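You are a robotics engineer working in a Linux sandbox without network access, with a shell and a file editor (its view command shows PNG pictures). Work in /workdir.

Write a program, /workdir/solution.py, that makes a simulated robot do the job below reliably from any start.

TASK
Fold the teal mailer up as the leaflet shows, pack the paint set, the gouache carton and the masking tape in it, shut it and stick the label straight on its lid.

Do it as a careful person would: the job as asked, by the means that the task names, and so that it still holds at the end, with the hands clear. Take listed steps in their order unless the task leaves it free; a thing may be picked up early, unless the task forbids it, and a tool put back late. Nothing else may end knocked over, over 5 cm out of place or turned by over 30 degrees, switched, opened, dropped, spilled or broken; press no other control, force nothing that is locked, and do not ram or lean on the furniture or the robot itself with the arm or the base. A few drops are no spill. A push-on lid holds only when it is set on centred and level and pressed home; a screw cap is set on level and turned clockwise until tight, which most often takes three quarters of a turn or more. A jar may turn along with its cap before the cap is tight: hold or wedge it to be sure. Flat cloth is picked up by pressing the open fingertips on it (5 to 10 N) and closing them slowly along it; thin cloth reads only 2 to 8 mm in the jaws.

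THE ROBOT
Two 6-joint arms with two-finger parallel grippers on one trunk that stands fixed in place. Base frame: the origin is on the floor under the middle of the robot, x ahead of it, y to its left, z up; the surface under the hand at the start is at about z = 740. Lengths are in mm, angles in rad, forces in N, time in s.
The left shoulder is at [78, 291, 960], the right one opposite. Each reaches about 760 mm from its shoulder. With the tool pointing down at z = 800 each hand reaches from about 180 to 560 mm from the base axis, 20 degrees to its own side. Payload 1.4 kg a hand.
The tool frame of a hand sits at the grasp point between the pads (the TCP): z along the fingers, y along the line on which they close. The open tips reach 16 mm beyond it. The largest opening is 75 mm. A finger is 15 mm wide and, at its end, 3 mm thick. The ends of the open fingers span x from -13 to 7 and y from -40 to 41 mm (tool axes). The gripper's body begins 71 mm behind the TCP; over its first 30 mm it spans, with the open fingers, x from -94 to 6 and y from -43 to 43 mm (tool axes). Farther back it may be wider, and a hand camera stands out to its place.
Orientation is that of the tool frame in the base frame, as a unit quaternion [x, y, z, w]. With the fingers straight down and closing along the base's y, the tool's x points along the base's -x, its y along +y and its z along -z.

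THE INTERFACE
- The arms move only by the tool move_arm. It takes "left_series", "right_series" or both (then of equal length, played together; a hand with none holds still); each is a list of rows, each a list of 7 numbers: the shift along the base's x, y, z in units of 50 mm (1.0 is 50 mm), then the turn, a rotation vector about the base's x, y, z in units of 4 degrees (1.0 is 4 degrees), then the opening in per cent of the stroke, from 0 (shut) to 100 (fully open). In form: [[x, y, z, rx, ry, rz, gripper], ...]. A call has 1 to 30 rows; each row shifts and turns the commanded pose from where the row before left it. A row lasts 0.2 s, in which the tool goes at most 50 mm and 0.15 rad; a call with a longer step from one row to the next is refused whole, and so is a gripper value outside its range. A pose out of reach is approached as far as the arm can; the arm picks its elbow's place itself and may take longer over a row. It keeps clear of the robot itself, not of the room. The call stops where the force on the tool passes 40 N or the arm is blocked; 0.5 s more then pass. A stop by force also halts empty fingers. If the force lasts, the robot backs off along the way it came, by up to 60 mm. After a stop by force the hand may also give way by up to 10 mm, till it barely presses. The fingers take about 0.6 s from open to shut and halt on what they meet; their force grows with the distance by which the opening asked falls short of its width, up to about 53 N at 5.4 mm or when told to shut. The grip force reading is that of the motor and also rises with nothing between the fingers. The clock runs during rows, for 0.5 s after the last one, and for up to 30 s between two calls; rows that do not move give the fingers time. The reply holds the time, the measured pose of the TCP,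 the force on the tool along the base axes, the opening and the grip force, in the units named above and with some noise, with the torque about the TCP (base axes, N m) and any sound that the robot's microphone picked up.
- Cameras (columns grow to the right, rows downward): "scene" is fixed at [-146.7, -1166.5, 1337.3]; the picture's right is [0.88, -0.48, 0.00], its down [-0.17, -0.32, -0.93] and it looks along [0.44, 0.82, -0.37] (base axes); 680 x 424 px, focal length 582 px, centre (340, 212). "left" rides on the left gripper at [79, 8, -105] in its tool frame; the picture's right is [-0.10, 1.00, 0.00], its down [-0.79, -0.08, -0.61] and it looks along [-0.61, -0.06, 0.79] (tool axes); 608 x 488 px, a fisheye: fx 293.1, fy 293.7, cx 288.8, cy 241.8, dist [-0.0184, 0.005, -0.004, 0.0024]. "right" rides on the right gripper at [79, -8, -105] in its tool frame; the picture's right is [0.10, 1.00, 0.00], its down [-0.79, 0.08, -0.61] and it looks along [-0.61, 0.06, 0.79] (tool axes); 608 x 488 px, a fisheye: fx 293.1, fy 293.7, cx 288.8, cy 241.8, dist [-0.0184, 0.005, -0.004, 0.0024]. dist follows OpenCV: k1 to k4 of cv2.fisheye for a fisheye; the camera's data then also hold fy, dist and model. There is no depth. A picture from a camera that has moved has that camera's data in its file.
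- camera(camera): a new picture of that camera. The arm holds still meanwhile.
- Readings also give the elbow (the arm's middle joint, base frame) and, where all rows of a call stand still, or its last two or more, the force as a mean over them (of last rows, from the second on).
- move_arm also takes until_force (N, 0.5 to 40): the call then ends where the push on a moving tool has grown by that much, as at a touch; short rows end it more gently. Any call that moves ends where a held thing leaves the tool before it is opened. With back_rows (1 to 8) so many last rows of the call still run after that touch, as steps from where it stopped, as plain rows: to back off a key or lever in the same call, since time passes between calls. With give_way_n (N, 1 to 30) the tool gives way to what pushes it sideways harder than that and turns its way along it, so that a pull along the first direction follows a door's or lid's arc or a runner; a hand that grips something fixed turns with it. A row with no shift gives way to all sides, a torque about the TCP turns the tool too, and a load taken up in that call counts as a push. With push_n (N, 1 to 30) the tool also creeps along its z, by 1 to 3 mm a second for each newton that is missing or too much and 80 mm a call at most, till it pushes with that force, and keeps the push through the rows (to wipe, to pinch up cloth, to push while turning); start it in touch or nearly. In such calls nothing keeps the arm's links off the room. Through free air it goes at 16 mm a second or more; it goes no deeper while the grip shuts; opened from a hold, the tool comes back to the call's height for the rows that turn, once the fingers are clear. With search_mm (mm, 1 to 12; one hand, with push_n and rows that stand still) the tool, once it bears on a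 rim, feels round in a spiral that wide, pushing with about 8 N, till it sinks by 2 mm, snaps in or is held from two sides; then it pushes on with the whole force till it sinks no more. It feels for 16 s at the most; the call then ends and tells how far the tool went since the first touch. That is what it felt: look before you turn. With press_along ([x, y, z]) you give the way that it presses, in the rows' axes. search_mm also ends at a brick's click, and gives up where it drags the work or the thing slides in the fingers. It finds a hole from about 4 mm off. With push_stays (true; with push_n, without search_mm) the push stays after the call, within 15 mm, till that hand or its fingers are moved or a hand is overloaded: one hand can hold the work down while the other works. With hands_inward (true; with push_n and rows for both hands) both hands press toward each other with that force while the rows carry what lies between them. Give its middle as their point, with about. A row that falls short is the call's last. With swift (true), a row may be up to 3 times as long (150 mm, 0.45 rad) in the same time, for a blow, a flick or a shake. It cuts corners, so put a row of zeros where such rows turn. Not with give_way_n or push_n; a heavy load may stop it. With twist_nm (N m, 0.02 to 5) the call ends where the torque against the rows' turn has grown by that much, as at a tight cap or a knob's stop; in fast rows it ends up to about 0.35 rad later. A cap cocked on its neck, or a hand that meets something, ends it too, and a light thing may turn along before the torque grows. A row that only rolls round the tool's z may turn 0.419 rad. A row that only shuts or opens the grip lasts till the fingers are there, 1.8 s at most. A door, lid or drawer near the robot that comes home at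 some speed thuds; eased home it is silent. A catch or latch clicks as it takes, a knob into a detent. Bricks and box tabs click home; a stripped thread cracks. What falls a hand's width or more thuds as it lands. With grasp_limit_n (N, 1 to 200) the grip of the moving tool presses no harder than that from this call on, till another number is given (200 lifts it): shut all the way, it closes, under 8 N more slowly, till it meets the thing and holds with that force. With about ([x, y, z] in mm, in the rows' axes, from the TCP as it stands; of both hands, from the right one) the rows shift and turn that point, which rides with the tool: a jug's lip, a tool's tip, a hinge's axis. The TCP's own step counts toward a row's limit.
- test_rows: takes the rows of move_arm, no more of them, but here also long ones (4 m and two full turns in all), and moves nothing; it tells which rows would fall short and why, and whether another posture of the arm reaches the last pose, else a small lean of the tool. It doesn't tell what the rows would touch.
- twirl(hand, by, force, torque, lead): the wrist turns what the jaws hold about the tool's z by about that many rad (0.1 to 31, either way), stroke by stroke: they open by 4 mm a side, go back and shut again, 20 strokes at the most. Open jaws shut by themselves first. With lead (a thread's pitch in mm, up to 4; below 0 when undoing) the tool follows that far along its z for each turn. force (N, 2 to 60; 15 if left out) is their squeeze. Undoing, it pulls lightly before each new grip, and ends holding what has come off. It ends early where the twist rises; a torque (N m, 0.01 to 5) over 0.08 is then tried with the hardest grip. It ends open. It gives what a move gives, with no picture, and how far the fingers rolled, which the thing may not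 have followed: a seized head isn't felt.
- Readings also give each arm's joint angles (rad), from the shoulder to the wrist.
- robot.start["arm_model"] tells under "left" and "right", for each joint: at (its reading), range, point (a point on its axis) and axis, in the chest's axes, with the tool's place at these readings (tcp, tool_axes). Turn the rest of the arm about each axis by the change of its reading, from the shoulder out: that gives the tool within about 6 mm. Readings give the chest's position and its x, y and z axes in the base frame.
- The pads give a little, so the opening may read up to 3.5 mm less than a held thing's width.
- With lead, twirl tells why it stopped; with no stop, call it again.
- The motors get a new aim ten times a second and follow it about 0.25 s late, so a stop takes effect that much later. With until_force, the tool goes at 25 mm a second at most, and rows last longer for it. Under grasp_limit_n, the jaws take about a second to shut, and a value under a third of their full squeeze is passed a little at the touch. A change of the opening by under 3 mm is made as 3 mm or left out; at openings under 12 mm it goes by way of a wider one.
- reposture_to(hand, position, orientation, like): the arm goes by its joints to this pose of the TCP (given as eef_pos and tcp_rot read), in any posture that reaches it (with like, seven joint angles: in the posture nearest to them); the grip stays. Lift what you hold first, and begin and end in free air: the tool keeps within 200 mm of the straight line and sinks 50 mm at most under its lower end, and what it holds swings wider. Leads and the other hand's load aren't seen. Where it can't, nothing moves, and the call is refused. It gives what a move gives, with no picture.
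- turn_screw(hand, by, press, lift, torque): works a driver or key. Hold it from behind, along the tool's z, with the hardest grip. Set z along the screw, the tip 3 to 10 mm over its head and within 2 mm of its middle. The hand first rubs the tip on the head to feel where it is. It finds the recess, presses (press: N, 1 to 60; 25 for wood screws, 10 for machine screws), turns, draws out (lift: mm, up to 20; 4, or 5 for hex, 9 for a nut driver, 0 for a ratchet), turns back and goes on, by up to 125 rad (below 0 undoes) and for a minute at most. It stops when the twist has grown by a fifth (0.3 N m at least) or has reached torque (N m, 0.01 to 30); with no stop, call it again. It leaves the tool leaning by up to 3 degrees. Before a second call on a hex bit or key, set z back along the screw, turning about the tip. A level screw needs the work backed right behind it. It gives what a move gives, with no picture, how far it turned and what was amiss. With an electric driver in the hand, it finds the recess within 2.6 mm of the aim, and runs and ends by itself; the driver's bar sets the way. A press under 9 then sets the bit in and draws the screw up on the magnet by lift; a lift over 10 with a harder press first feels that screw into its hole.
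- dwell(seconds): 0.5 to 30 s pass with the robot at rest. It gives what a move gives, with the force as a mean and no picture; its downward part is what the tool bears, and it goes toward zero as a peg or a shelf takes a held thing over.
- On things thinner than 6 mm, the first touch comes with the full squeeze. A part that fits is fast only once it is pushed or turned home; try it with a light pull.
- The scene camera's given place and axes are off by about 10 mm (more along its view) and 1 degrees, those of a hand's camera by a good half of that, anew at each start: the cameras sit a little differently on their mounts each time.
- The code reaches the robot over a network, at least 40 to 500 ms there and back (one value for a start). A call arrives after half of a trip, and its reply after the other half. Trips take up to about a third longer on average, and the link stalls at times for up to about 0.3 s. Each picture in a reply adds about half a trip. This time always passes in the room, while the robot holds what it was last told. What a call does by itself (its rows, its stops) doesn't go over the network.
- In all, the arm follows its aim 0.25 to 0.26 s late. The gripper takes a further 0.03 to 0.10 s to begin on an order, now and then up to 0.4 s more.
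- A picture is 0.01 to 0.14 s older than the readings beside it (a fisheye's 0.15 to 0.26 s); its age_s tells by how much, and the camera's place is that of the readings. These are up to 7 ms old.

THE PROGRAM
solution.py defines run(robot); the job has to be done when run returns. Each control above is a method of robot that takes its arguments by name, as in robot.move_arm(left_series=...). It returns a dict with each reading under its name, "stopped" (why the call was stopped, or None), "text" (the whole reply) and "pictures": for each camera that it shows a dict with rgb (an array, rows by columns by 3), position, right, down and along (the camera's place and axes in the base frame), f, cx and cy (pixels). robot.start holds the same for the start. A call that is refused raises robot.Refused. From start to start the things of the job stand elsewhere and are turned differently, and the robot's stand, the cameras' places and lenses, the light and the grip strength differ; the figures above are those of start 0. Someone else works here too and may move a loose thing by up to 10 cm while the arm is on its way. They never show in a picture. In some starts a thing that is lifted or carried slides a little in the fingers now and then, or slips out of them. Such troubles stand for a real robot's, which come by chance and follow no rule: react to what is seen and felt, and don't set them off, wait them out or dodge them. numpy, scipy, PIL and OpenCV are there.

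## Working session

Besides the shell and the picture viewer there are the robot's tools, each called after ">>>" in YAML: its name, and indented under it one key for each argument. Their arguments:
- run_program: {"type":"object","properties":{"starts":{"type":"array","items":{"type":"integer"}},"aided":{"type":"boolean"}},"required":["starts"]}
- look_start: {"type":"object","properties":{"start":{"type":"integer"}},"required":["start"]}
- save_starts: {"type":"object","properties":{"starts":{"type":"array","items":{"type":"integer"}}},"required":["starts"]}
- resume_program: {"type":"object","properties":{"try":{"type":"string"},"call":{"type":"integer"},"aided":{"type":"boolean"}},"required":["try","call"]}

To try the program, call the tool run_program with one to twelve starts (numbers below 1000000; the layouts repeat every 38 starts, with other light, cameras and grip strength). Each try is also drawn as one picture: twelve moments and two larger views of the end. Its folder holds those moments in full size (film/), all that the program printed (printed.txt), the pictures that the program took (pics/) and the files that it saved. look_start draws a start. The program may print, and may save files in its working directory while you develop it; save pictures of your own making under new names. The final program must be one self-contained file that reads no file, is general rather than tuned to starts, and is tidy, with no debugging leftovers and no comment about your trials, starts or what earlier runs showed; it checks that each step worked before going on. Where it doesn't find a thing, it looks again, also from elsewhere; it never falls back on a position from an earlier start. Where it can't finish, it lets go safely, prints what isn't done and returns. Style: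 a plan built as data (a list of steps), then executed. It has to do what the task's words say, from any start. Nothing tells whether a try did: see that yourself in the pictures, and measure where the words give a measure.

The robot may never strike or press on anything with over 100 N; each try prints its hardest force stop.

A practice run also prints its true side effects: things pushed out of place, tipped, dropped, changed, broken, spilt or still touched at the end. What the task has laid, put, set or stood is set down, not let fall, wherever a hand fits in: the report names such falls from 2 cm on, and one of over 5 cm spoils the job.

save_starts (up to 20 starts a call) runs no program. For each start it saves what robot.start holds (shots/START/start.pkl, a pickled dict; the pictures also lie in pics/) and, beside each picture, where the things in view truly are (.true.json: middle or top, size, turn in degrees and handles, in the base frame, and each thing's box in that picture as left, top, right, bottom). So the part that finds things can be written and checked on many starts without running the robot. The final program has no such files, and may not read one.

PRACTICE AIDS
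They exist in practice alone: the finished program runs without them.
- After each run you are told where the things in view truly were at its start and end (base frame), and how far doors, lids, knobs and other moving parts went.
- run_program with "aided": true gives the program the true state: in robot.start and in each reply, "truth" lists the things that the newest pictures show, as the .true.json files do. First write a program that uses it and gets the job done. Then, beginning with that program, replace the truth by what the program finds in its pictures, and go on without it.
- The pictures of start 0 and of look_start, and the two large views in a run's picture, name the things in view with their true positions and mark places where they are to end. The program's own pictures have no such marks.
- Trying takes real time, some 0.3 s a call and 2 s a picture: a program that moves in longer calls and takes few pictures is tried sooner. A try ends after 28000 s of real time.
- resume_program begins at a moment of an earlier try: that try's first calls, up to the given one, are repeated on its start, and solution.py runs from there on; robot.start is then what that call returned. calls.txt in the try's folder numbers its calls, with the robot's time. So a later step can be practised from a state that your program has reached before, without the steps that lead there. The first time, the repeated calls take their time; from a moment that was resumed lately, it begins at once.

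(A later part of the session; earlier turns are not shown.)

```bash
cd /workdir/v2; cat c1.py c2.py
```

```text
"""Folds a roll-end mailer, packs it, shuts it and labels it.

Lengths are in mm, forces in N, joint angles in rad and all other angles in degrees.
The mailer's frame has its origin under the middle of the base, x to the right and y to the back wall.
"""
import math

import cv2
import numpy as np
from numpy.linalg import inv, norm
from scipy.optimize import least_squares
from scipy.spatial.transform import Rotation

TABLE = 740.0
X, Y, Z = np.eye(3)
ZERO = np.zeros(3)


class Trouble(Exception):
    """Something did not go as it should."""


# ---------------------------------------------------------------- geometry

def unit(v):
    return np.asarray(v, float) / norm(v)


def sin(degrees):
    return math.sin(math.radians(degrees))


def cos(degrees):
    return math.cos(math.radians(degrees))


def bearing(degrees):
    return np.array([cos(degrees), sin(degrees), 0.0])


def wrap(degrees):
    return (degrees + 180) % 360 - 180


def from_rotvec(v):
    return cv2.Rodrigues(np.array(v, float))[0]


def to_rotvec(R):
    return cv2.Rodrigues(np.ascontiguousarray(R))[0].ravel()


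def turn(axis, degrees):
    return from_rotvec(unit(axis) * math.radians(degrees))


def pose(p, R=np.eye(3)):
    T = np.eye(4)
    T[:3, :3], T[:3, 3] = R, p
    return T


def about(p, R):
    """The turn R about the point p."""
    return pose(p - R @ p, R)


def on_table(x, y, yaw):
    return pose([x, y, TABLE], turn(Z, yaw))


def yaw_of(T):
    return math.degrees(math.atan2(T[1, 0], T[0, 0]))


def apply(T, points):
    return np.asarray(points, float) @ T[:3, :3].T + T[:3, 3]


def shifted(T, d):
    return pose(T[:3, 3] + d, T[:3, :3])


def nudged(T, x):
    """T moved along its own axes by x[:3] and turned about them by x[3:6] degrees."""
    return T @ pose(x[:3], from_rotvec(np.radians(x[3:6])))


def difference(A, B):
    """The shift and the rotation vector that take B to A."""
    return A[:3, 3] - B[:3, 3], to_rotvec(A[:3, :3] @ B[:3, :3].T)


def blend(A, B, t):
    d, w = difference(B, A)
    return pose(A[:3, 3] + d * t, from_rotvec(w * t) @ A[:3, :3])


def aim(toward, tilt, camera):
    """Tool axes: fingers down with the hand camera on one bearing, then tilted to point toward another."""
    x = bearing(camera)
    return turn(np.cross(bearing(toward), Z), tilt) @ np.c_[x, np.cross(-Z, x), -Z]


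class Picture:
    """A picture with the lens and the pose of the camera that took it."""

    def __init__(self, data):
        self.rgb = data['rgb']
        self.focal = np.array([data['f'], data.get('fy', data['f'])])
        self.centre = np.array([data['cx'], data['cy']])
        self.fisheye = np.array(data['dist']) if data.get('model') == 'fisheye' else None
        axes = np.c_[data['right'], data['down'], data['along']]
        self.pose = pose(data['position'], Rotation.from_matrix(axes).as_matrix())

    def stretch(self, angle):
        return np.polyval(np.r_[self.fisheye[::-1], 1], np.minimum(angle ** 2, 2.5))

    def project(self, points, T=None):
        T = self.pose if T is None else T
        p = (np.asarray(points, float) - T[:3, 3]) @ T[:3, :3]
        if self.fisheye is None:
            return p[..., :2] / np.maximum(p[..., 2:], 1.0) * self.focal + self.centre
        r = norm(p[..., :2], axis=-1, keepdims=True) + 1e-9
        angle = np.arctan2(r, p[..., 2:])
        return p[..., :2] / r * angle * self.stretch(angle) * self.focal + self.centre

    def on_level(self, pixels, z):
        """Where the rays through these pixels meet the height z."""
        x = (np.asarray(pixels, float) - self.centre) / self.focal
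        angle = r = norm(x, axis=-1, keepdims=True) + 1e-9
        for _ in range(5):
            angle = np.arctan(r) if self.fisheye is None else r / self.stretch(angle)
        rays = np.concatenate([x / r * np.sin(angle), np.cos(angle)], -1) @ self.pose[:3, :3].T
        return self.pose[:3, 3] + rays * (z - self.pose[2, 3]) / rays[..., 2:]

    def sample(self, pixels):
        """Colours at a two-dimensional array of pixels; black outside the picture."""
        uv = np.asarray(pixels, np.float32)
        return cv2.remap(self.rgb.astype(np.float32), uv[..., 0], uv[..., 1], cv2.INTER_LINEAR)


# ---------------------------------------------------------------- the arms

JOINTS = [0, 1, 3, 4, 5, 6]                                     # the readings that belong to real joints
STIFFNESS = np.array([80, 80, 80, 10, 10, 10]) * 1000.0         # of the motors, N mm a radian
FLEX = np.array([0.14, 0.14, 0.14, 0.07, 0.07, 0.02])           # unread give, as a share of the motors' give
STICTION = np.radians([0.14, 0.33, 0.27, 0.25, 0.24, 0.16])     # how far a moving joint trails its command
TIP = np.array([-2.0, 0.0, 15.0])                               # the middle of the shut fingertips, tool axes
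OPEN_TIPS = np.array([[5.5, -39.0, 15.0], [5.5, 39.6, 15.0]])   # their corners as the hand camera sees them open
OPEN = 75.0


class Arm:
    """One arm: its fitted kinematics, its latest readings and what it was last told."""

    def __init__(self, start, name):
        self.name, self.side = name, 1 if name == 'left' else -1
        model = start['arm_model'][name]
        chest = pose(start['chest position'], np.array(start['chest axes']).T)
        self.rest = np.array(model['at'])[JOINTS]
        self.limits = np.array(model['range'])[JOINTS].T
        self.points = apply(chest, model['point'])[JOINTS]
        self.axes = np.array([unit(chest[:3, :3] @ model['axis'][j]) for j in JOINTS])
        self.tool = chest @ pose(model['tcp'], Rotation.from_matrix(np.array(model['tool_axes']).T).as_matrix())
        self.read(start)
        self.given_mount = inv(self.reading) @ Picture(start['pictures'][name]).pose
        self.trim, self.lead = np.zeros(6), np.zeros(6)
        self.point, self.grip = TIP, min(self.width, OPEN)
        self.forget_commands()
        self.adopt(np.zeros(18))

    def read(self, reply):
        axes = Rotation.from_quat(reply[self.name + '_tcp_rot']).as_matrix()
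        self.reading = pose(reply[self.name + '_eef_pos'], axes)
        self.q = np.array(reply[self.name + '_joint angles'])[JOINTS]
        self.width = reply[self.name + '_grip_width']

    def forget_commands(self):
        self.sent, self.target = self.reading, self.q
        self.push, self.bend = ZERO, np.zeros(6)

    def adopt(self, fit):
        """Takes on joint offsets (6), a shift and a turn of the whole arm (6) and of its camera (6)."""
        self.fit, self.offsets = fit, np.radians(fit[:6])
        self.stand = shifted(about(self.points[0], from_rotvec(np.radians(fit[9:12]))), fit[6:9])
        self.mount = nudged(self.given_mount, fit[12:])

    def nominal(self, q):
        """The tool pose, joint points and joint axes that the controller reckons with."""
        T, points, axes = np.eye(4), [], []
        for point, axis, angle in zip(self.points, self.axes, q - self.rest):
            points.append(apply(T, point))
            axes.append(T[:3, :3] @ axis)
            T = T @ about(point, from_rotvec(axis * angle))
        return T @ self.tool, np.array(points), np.array(axes)

    def actual(self, q):
        """The real tool pose at these readings, with the offsets and the sag, and its Jacobian."""
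        T, points, axes = self.nominal(q)
        places = np.array([points[1:3].mean(0), points[2:4].mean(0), points[4], apply(T, [-35, 0, -110])])
        weights = np.array([12, 12, 4.4, 11]) * (np.array([1, 2, 3, 5]) >= np.arange(6)[:, None])
        moments = np.cross(weights @ places - weights.sum(1)[:, None] * points, -Z)
        T, points, axes = self.nominal(q + self.offsets + (moments * axes).sum(1) * FLEX / STIFFNESS)
        return self.stand @ T, np.r_[np.cross(axes, T[:3, 3] - points).T, axes.T]

    def solve(self, T, q, lever=200.0, margin=0.0):
        """Joint angles near q that bring the real tool to T, and the distance left."""
        low, high = self.limits[0] + margin, self.limits[1] - margin
        scale = np.repeat([1, lever], 3)
        for _ in range(50):
            now, J = self.actual(q)
            error, J = np.concatenate(difference(T, now)) * scale, J * scale[:, None]
            if norm(error) < 0.05:
                break
            for _ in range(2):
                step = np.linalg.solve(J.T @ J + 25 * np.eye(6), J.T @ error)
                J = J * ~((q <= low) & (step < 0) | (q >= high) & (step > 0))
            if np.abs(step).max() < 1e-4:
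                break
            q = np.clip(q + step * min(1, 0.4 / np.abs(step).max()), low, high)
        return q, norm(error)

    def reaches(self, T, margin=0.15):
        q, left = self.solve(T, self.rest, margin=margin)
        return left < 1 and q[2] > 0.55

    def loaded(self):
        """The joint readings with the give that the present load adds to them unread."""
        return self.q + FLEX * (self.q - self.target - self.bend)

    def now(self):
        return self.actual(self.loaded())[0]

    def goal(self):
        return self.actual(self.target)[0]

    def point_jacobian(self, q):
        T, J = self.actual(q)
        return J[:3] + np.cross(J[3:].T, T[:3, :3] @ self.point).T

    def give(self):
        """The compliance at the working point, mm a newton, in base axes."""
        J = self.point_jacobian(self.target)
        return J * (1 + FLEX) / STIFFNESS @ J.T

    def command(self, q, push):
        """The pose to ask for so that the joints end at q while the working point pushes with this force."""
        bend = self.point_jacobian(q).T @ push * (1 + FLEX) / STIFFNESS
        self.lead = np.clip(self.lead + (q + bend - self.target - self.bend) / 0.002, -1, 1)
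        self.target, self.bend, self.push = q, bend, push
        return self.nominal(q + bend + self.trim + STICTION * self.lead)[0]

    def row(self, T, push, grip):
        """One row of move_arm toward the real pose T."""
        (q, left), self.grip = self.solve(T, self.target), grip
        if left > 5:
            raise Trouble(f'the {self.name} hand cannot reach {T[:3, 3].round()}')
        d, w = difference(self.command(q, push), self.sent)
        if norm(d) < 0.1 and norm(w) < 1e-3:
            d = w = ZERO
        d, w = d * 49.5 / max(norm(d), 49.5), w * 0.148 / max(norm(w), 0.148)
        self.sent = pose(self.sent[:3, 3] + d, from_rotvec(w) @ self.sent[:3, :3])
        return [float(v) for v in (*d / 50, *np.degrees(w) / 4, 100 * self.grip / OPEN)]


def rows_needed(A, f, B, g, step):
    """How many rows take a tool from pose A and push f to B and g; it slows down where it comes into touch."""
    d, w = difference(B, A)
    most = (min(step, 3.5), 0.13, 1) if g.any() and not f.any() else (step, min(0.13, step / 120), 3)
    return max(1, math.ceil(max(norm(v) / m for v, m in zip((d, w, g - f), most)) - 0.01))


class Rig:
    """Both arms and the cameras."""

    def __init__(self, robot):
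        self.robot = robot
        self.left, self.right = self.arms = [Arm(robot.start, name) for name in ('left', 'right')]

    def move(self, ways, step=30, rest=0, **options):
        """Plays ways {arm: [(pose, push, opening), ...]} together, step mm a row, then stands for some rows."""
        stops = {arm: [(arm.goal(), arm.push, arm.grip)] + way for arm, way in ways.items()}
        dense = {arm: [] for arm in ways}
        for k in range(1, max(map(len, stops.values()))):
            legs = {arm: (way[min(k, len(way)) - 1], way[min(k, len(way) - 1)]) for arm, way in stops.items()}
            n = max(rows_needed(*first[:2], *last[:2], step) for first, last in legs.values())
            for arm, ((A, f, u), (B, g, v)) in legs.items():
                dense[arm] += [(blend(A, B, t), f + (g - f) * t, u + (v - u) * t) for t in np.arange(1, n + 1) / n]
        dense = {arm: way + way[-1:] * rest for arm, way in dense.items()}
        for first in range(0, max(map(len, dense.values())), 30):
            rows = {arm.name + '_series': [arm.row(*stop) for stop in way[first:first + 30]]
                    for arm, way in dense.items()}
            self.send(rows, options)

    def send(self, rows, options):
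        reply = self.robot.move_arm(**rows, **options)
        for arm in self.arms:
            arm.read(reply)
        if reply['stopped'] or 'out of reach' in reply['text']:
            for arm in self.arms:
                if reply['stopped'] or arm.name + ' hand out of reach' in reply['text']:
                    arm.forget_commands()
            raise Trouble(f"a move was cut short: {reply['stopped'] or 'out of reach'}")

    def travel(self, arm, poses):
        """Takes a free hand straight through these poses, turning it as its joints allow."""
        way, q = [], arm.target
        for T in poses:
            goal = arm.solve(T, arm.rest, lever=40, margin=0.03)[0]
            start = arm.actual(q)[0]
            d, w = difference(arm.actual(goal)[0], start)
            n = math.ceil(max(norm(d) / 36, norm(w) / 0.11, np.abs(goal - q).max() / 0.15, 0.1))
            for t in np.arange(1, n + 1) / n:
                between = q + (goal - q) * t
                straight = pose(start[:3, 3] + d * t, arm.actual(between)[0][:3, :3])
                way.append((arm.actual(arm.solve(straight, between, lever=40, margin=0.03)[0])[0], ZERO, arm.grip))
            q = goal
        self.move({arm: way}, step=42, rest=1)

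    def look(self, arm):
        picture = Picture(self.robot.camera(camera=arm.name)['pictures'][arm.name])
        picture.pose = arm.now() @ arm.mount
        return picture


class Hand:
    """An arm that works in the frame of a thing; with mirror -1 that frame's x is read the other way round."""

    def __init__(self, rig, arm, thing, mirror=1):
        self.rig, self.arm, self.thing = rig, arm, thing
        self.flip, self.flip_tool = np.diag([mirror, 1.0, 1.0]), np.diag([1.0, mirror, 1.0])
        self.work_with(TIP)

    def work_with(self, point):
        """Makes this point of the tool the one that places and pushes refer to."""
        self.point, self.arm.point = np.array(point, float), self.flip_tool @ point

    def axes(self):
        return self.thing.frame[:3, :3] @ self.flip

    def pose(self, p, R):
        return pose(self.thing.frame[:3, 3] + self.axes() @ (p - R @ self.point), self.axes() @ R @ self.flip_tool)

    def local(self, T):
        """The working point and the tool axes of a tool pose."""
        R = self.axes().T @ T[:3, :3] @ self.flip_tool
        return self.axes().T @ (T[:3, 3] - self.thing.frame[:3, 3]) + R @ self.point, R

    def tip(self):
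        return self.local(self.arm.now())[0]

    def goal(self):
        return self.local(self.arm.goal())

    def way(self, *stops):
        """Stops are (place, tool axes), followed by a push and an opening where these are wanted."""
        def stop(p, R, push=ZERO, grip=self.arm.grip):
            return self.pose(np.array(p, float), R), self.axes() @ push, grip

        return {self.arm: [stop(*s) for s in stops]}

    def move(self, *stops, step=20, rest=0, grip=None, **options):
        if grip is not None:
            self.arm.grip = grip
        self.rig.move(self.way(*stops), step, rest, **options)

    def push(self, force, **options):
        self.move((*self.goal(), np.array(force, float)), **{'rest': 1, **options})

    def go(self, p, R, over=0, back=30, grip=None):
        """Rises to a height, crosses over, and comes in along the fingers."""
        if grip is not None:
            self.arm.grip = grip
        start, near = self.arm.goal(), self.pose(p - R[:, 2] * back, R)
        z = max(start[2, 3], near[2, 3], TABLE + over)
        self.rig.travel(self.arm, [shifted(T, Z * (z - T[2, 3])) for T in (start, near)] + [near])
        if back:
            self.move((p, R), step=12, rest=1)

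    def withdraw(self, distance):
        """Eases off and backs out along the fingers."""
        p, R = self.goal()
        self.move((p, R), (p - R[:, 2] * distance, R), step=15)
```

```bash
cd /workdir/v2; cat c3.py c4.py c5.py
```

```text
# ---------------------------------------------------------------- the mailer

BOARD = 3.0
SIDES = (1, -1)


def die_cut():
    """name: (parent, a point of the crease, the way from the crease to the free edge, outline), lying flat."""
    def whole(half):
        return half + [(-x, y) for x, y in half[::-1]]

    notch = [(5.5, -101.6), (9.5, -105.5), (10.9, -111)]
    panels = {
        'base': (None, None, None, whole([(93.2, -56.5), (93.2, 56.5)])),
        'front': ('base', (0, -56.5), (0, -1), whole(notch + [(89.9, -111), (89.9, -56.5)])),
        'back': ('base', (0, 56.5), (0, 1), whole([(89.9, 56.5), (89.9, 111.7)])),
        'lid': ('back', (0, 111.7), (0, 1), whole([(82, 111.7), (82, 221)])),
        'flap': ('lid', (0, 221), (0, 1), whole([(77, 221), (77, 248), (74.5, 258), (68.5, 264), (60, 267.5)])),
    }
    ear = [(89.9, 59), (137.7, 59), (141.9, 63.5), (141.9, 93.3), (117.5, 107.3), (89.9, 109.4)]
    wing = [(82, 113), (89.9, 115.5), (103, 123), (112, 133.5), (127.5, 159.5), (127.5, 198), (82, 213.5)]
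    for s in SIDES:
        for name, parent, outline in (
                ('front ear', 'front', [(x, -y) for x, y in ear]), ('back ear', 'back', ear), ('wing', 'lid', wing),
                ('outer', 'base', [(93.2, -57), (148.3, -57), (148.3, 57), (93.2, 57)]),
                ('top', ('outer', s), [(148.3, -53.8), (155.1, -53.8), (155.1, 53.8), (148.3, 53.8)]),
                ('inner', ('top', s), [(155.1, -53.8), (208, -50.4), (208, 50.4), (155.1, 53.8)])):
            panels[name, s] = (parent, (s * outline[0][0], 0), (s, 0), [(s * x, y) for x, y in outline])
    return panels


PANELS = die_cut()


def panel_pose(name, angles):
    """Carries points of the flat blank to where they lie with the creases at these angles."""
    parent, point, out, _ = PANELS[name]
    if parent is None:
        return np.eye(4)
    crease = about(np.r_[point, BOARD / 2], turn((out[1], -out[0], 0), angles.get(name, 0)))
    return panel_pose(parent, angles) @ crease


def rim(outline, step=6.0):
    """Points round an outline, and for each the way on and whether it lies well inside a straight edge."""
    points, ways, plain = [], [], []
    for a, b in zip(np.array(outline, float), np.roll(outline, -1, 0)):
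        n = math.ceil(norm(b - a) / step)
        points += [np.r_[a + (b - a) * k / n, 0] for k in range(n)]
        ways += [np.r_[unit(b - a), 0]] * n
        plain += [False] + [True] * (n - 1)
    return np.array(points), np.array(ways), np.array(plain)


RIMS = {name: rim(panel[3]) for name, panel in PANELS.items()}


def colours(rgb):
    """Which of these colours are the mailer's teal, and which the table's wood."""
    r, g, b = np.moveaxis(np.asarray(rgb, np.float32), -1, 0)
    teal = ((g - r) / (g + r + 20) > 0.14) & (g > 0.72 * b)
    return teal, ((r - b) / (r + b + 20) > 0.06) & (r > 70)


def cover(picture, T, angles, zoom=1):
    """The part of a picture that the mailer covers, seen from the pose T in its frame."""
    mask = np.zeros(np.array(picture.rgb.shape[:2]) * zoom, np.uint8)
    for name, (points, _, _) in RIMS.items():
        P = panel_pose(name, angles)
        for z in np.linspace(0, BOARD, 1 + 2 * zoom):
            uv = (picture.project(apply(P, points + Z * z), T) + 0.5) * zoom - 0.5
            cv2.fillPoly(mask, [np.clip(uv * 16, -1e6, 1e6).round().astype(np.int32)], 1, shift=4)
    return mask


def silhouette(picture, T, angles):
    """Points of the panels that bound the mailer in a picture: {name: points}, their pixels and normals."""
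    mask = cover(picture, T, angles, 2)

    def covered(uv):
        u, v = np.clip((uv * 2 + 0.5).round().astype(int), 0, np.array(mask.shape[::-1]) - 1).T
        return mask[v, u] > 0

    found, pixels, normals = {}, [], []
    for name, (points, ways, plain) in RIMS.items():
        P, points, ways = panel_pose(name, angles), points[plain], ways[plain]
        low, high = (picture.project(apply(P, points + Z * z), T) for z in (0, BOARD))
        along = picture.project(apply(P, points + ways), T) - low
        normal = along[:, ::-1] * [1, -1] / (norm(along, axis=1, keepdims=True) + 1e-9)
        points, low, high, normal = np.r_[points, points], np.r_[low, low], np.r_[high, high], np.r_[normal, -normal]
        upper = ((high - low) * normal).sum(1, keepdims=True) > 0
        uv = np.where(upper, high, low)
        keep = covered(uv - 2.5 * normal) & ~covered(uv + 1.2 * normal) & ~covered(uv + 5 * normal)
        found[name] = (points + upper * Z * BOARD)[keep]
        pixels.append(uv[keep])
        normals.append(normal[keep])
    return found, np.concatenate(pixels), np.concatenate(normals)


def find_edges(picture, pixels, normals, reach):
    """How far along each normal teal gives way to the table, and whether it does."""
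    t = np.arange(-reach - 4, reach + 4.01, 0.5)
    rgb = picture.sample(pixels[:, None] + t[:, None] * normals[:, None])
    (teal, wood), red = colours(rgb), rgb[..., 0]
    k, rows = np.arange(8, len(t) - 8), np.arange(len(pixels))
    rise = red[:, k + 1] + red[:, k + 2] - red[:, k - 1] - red[:, k - 2]
    rise *= (teal[:, k - 8] | teal[:, k - 5]) & wood[:, k + 6] & (red[:, k + 6] > 1.4 * red[:, k - 6])
    rise *= 1 - 0.3 * np.abs(t[k]) / reach
    best = rise.argmax(1) + 8
    near = red[rows[:, None], best[:, None] + np.arange(-6, 7)]
    low, high = near[:, :5].min(1, keepdims=True), near[:, -2:].mean(1, keepdims=True)
    share = np.clip((near - low) / np.maximum(high - low, 1), 0, 1)
    return t[best] + 0.5 * (6.5 - share.sum(1)), rise.max(1) > 15


def fit_silhouette(pictures, frame, angles, free=(), slack=(1.0, 0.2), reaches=(24, 14, 8, 4, 2)):
    """Fits the mailer's frame and the free creases to pictures whose cameras may be off by slack (mm, degrees).

    Gives the frame, the angles, the cameras' poses in that frame and the number of edge points that agree.
    """
    spread = np.r_[30, 30, 8, [25] * len(free), np.tile(np.repeat(slack, 3), len(pictures))]
    x, errors = np.zeros(len(spread)), np.zeros(0)

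    def state(x):
        F = nudged(frame, [x[0], x[1], 0, 0, 0, x[2]])
        bent = {**angles, **{name: angles.get(name, 0) + d for name, d in zip(free, x[3:])}}
        return F, bent, [inv(F) @ nudged(p.pose, d) for p, d in zip(pictures, x[3 + len(free):].reshape(-1, 6))]

    for reach in reaches:
        _, bent, cameras = state(x)
        matches = []
        for picture, T in zip(pictures, cameras):
            points, pixels, normals = silhouette(picture, T, bent)
            offsets, good = find_edges(picture, pixels, normals, reach) if len(pixels) else (pixels[:, 0], [])
            matches.append((points, pixels + normals * offsets[:, None], normals, good))

        def misfit(x):
            _, bent, cameras = state(x)
            poses, out = {name: panel_pose(name, bent) for name in PANELS}, []
            for picture, T, (points, pixels, normals, good) in zip(pictures, cameras, matches):
                places = np.concatenate([apply(poses[name], p) for name, p in points.items()])
                out.append(((picture.project(places, T) - pixels) * normals).sum(1)[good])
            return np.concatenate(out)

        errors = misfit(x)
        if len(errors) < 12:
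            break
        J = np.array([(misfit(x + 0.05 * e) - errors) / 0.05 for e in np.eye(len(x))]).T
        for _ in range(6):
            scale = max(0.5, 1.5 * np.median(np.abs(errors)))
            W = J.T / (1 + (errors / (2 * scale)) ** 2) / 4
            step = -np.linalg.solve(W @ J + np.diag(spread ** -2.0), W @ errors + x / spread ** 2)
            x, errors = x + step, errors + J @ step
    return (*state(x), int((np.abs(errors) < 1).sum()))


def find_blank(picture):
    """The flat blank's frame as one picture suggests it, by matching its shape to a view from above."""
    cell = 6.0
    xs, ys = np.arange(-100, 950, cell), np.arange(-650, 650, cell)
    grid = np.stack([*np.meshgrid(xs, ys), np.full((len(ys), len(xs)), TABLE)], -1)
    teal, wood = colours(picture.sample(picture.project(grid)))
    votes, best = np.float32(teal) - np.float32(wood), (0, None)
    for yaw in range(0, 360, 4):
        shape = np.zeros((101, 101), np.float32)
        for points, _, _ in RIMS.values():
            cv2.fillPoly(shape, [((points @ turn(Z, yaw).T)[:, :2] / cell + 50).round().astype(np.int32)], 1)
        shape = 2 * shape - cv2.dilate(shape, np.ones((13, 13)))
        _, score, _, (i, j) = cv2.minMaxLoc(cv2.filter2D(votes, -1, shape, borderType=cv2.BORDER_CONSTANT))
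        best = max(best, (score, on_table(xs[i], ys[j], yaw)), key=lambda b: b[0])
    return best[1]


def best_angle(picture, frame, angles, name, choices):
    """The angle of one crease at which the mailer covers the most teal and the least table in a picture."""
    teal, wood = colours(picture.rgb)
    votes, T = np.int8(teal) - np.int8(wood), inv(frame) @ picture.pose
    return max(choices, key=lambda angle: votes[cover(picture, T, {**angles, name: angle}) > 0].sum())


# ---------------------------------------------------------------- calibration

FIT_SPREAD = np.array([1.5, 2, 2, 4, 3, 3, 30, 30, 30, 0.5, 1, 0.5, 4, 4, 4, 1.5, 1.5, 1.5])

# Views of the blank: the hand's aim, then its place outward, inward and up from the blank's middle.
SURVEY_VIEWS = [
    ((0, 0, 180), (-70, 0, 170)), ((0, 0, 180), (-120, -30, 120)), ((40, 35, 220), (0, 0, 110)),
    ((70, 40, 150), (-20, 20, 110)), ((0, 15, 110), (-20, 30, 110)), ((-70, 35, 200), (-30, 0, 110)),
    ((0, 20, 260), (-20, -30, 110)), ((50, 45, 290), (-10, 0, 110)), ((0, 30, 180), (30, 0, 100)),
]


class Survey:
    """Fits the kinematics of both arms to views of the blank, which may have been moved between them."""

    def __init__(self, rig):
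        self.arms, self.views, self.frames = rig.arms, [], []
        self.first = [(arm.q, arm.reading[:3, 3]) for arm in self.arms]

    def add(self, arm, camera, frame, moved):
        """Takes in a view; camera is its pose in the blank's frame. Gives the blank's frame."""
        if moved or not self.frames:
            self.frames.append(frame)
        self.views.append((arm, arm.loaded(), camera, len(self.frames) - 1, arm.target + arm.trim - arm.q))
        x = np.concatenate([arm.fit for arm in self.arms] + [np.zeros(3 * len(self.frames))])
        self.frames = self.adopt(least_squares(self.misfit, x, loss='soft_l1', f_scale=2, max_nfev=12).x)
        return self.frames[-1]

    def adopt(self, x):
        for arm, fit in zip(self.arms, x[:36].reshape(2, 18)):
            arm.adopt(fit)
        return [nudged(F, [a, b, 0, 0, 0, c]) for F, (a, b, c) in zip(self.frames, x[36:].reshape(-1, 3))]

    def misfit(self, x):
        frames, out = self.adopt(x), [x[:36] / np.tile(FIT_SPREAD, 2), x[36:] / 100]
        for arm, q, camera, k, _ in self.views:
            d, w = difference(arm.actual(q)[0], frames[k] @ camera @ inv(arm.mount))
            out += [d / 0.8, w * 330]
        out += [(arm.actual(q)[0][:3, 3] - p) / 10 for arm, (q, p) in zip(self.arms, self.first)]
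        return np.concatenate(out)

    def trim(self, arm):
        """Makes up for the steady part of the joints' lag behind their commands."""
        views = [view for view in self.views if view[0] is arm][1:]
        jacobians = [arm.actual(view[1])[1] * np.repeat([1, 100], 3)[:, None] for view in views]
        normal = sum(J.T @ J for J in jacobians) + 100 ** 2 * np.eye(6)
        arm.trim = np.linalg.solve(normal, sum(J.T @ J @ view[4] for J, view in zip(jacobians, views)))


def shoulder(arm):
    """The foot of the axis that the arm swings about."""
    return np.r_[arm.points[0, :2], TABLE]


def heading(d):
    return math.degrees(math.atan2(d[1], d[0]))


def parking(arm):
    return pose([270, arm.side * 330, TABLE + 220], aim(0, 0, 180))


# ---------------------------------------------------------------- the job

class Mailer:
    """Where the mailer is taken to lie, and how far each of its creases is taken to be bent."""

    def __init__(self):
        self.frame, self.angles = None, {}


class Job:
    def __init__(self, robot):
        self.rig, self.mailer = Rig(robot), Mailer()
        self.survey = Survey(self.rig)

    def hands(self, side):
        """The hand on this side of the mailer and the other one, in a frame that has that side at +x."""
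        near, far = self.rig.arms[::-side]
        return Hand(self.rig, near, self.mailer, side), Hand(self.rig, far, self.mailer, side)

    def park(self, arm):
        start, end = arm.goal(), parking(arm)
        self.rig.travel(arm, [shifted(start, Z * max(0, TABLE + 150 - start[2, 3])), end])

    def view_blank(self, arm, picture):
        """Adds one picture of the flat blank to the survey."""
        known = sum(view[0] is arm for view in self.survey.views) >= 3
        frame, _, (camera,), count = fit_silhouette([picture], find_blank(picture), {}, (), (15, 3), (30, 20, 12, 6, 3, 2))
        if count >= 70:
            before = self.mailer.frame
            moved = before is None or norm(apply(frame, CORNERS) - apply(before, CORNERS), axis=1).max() > (15 if known else 70)
            self.mailer.frame = self.survey.add(arm, camera, frame, moved)

    def calibrate(self):
        rig = self.rig
        for arm in rig.arms:
            self.view_blank(arm, rig.look(arm))
        if self.mailer.frame is None:
            raise Trouble('the blank is not to be seen')
        for arm, other in (rig.arms, rig.arms[::-1]):
            self.park(other)
            for (toward, tilt, camera), (out, inward, up) in SURVEY_VIEWS:
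                middle = apply(self.mailer.frame, [0, 40, 0])
                middle[:2] = np.clip(middle[:2], [340, -130], [440, 130])
                way = heading(middle - shoulder(arm))
                T = pose(middle + bearing(way) * out + bearing(way - 90 * arm.side) * inward + Z * up,
                         aim(way - arm.side * toward, tilt, way - arm.side * camera))
                for _ in range(10):
                    if not arm.reaches(T):
                        T = shifted(T, -15 * bearing(way))
                rig.travel(arm, [T])
                self.view_blank(arm, rig.look(arm))
            self.survey.trim(arm)


CORNERS = np.array([[-208, 0, 0], [208, 0, 0], [0, 267, 0]])
```

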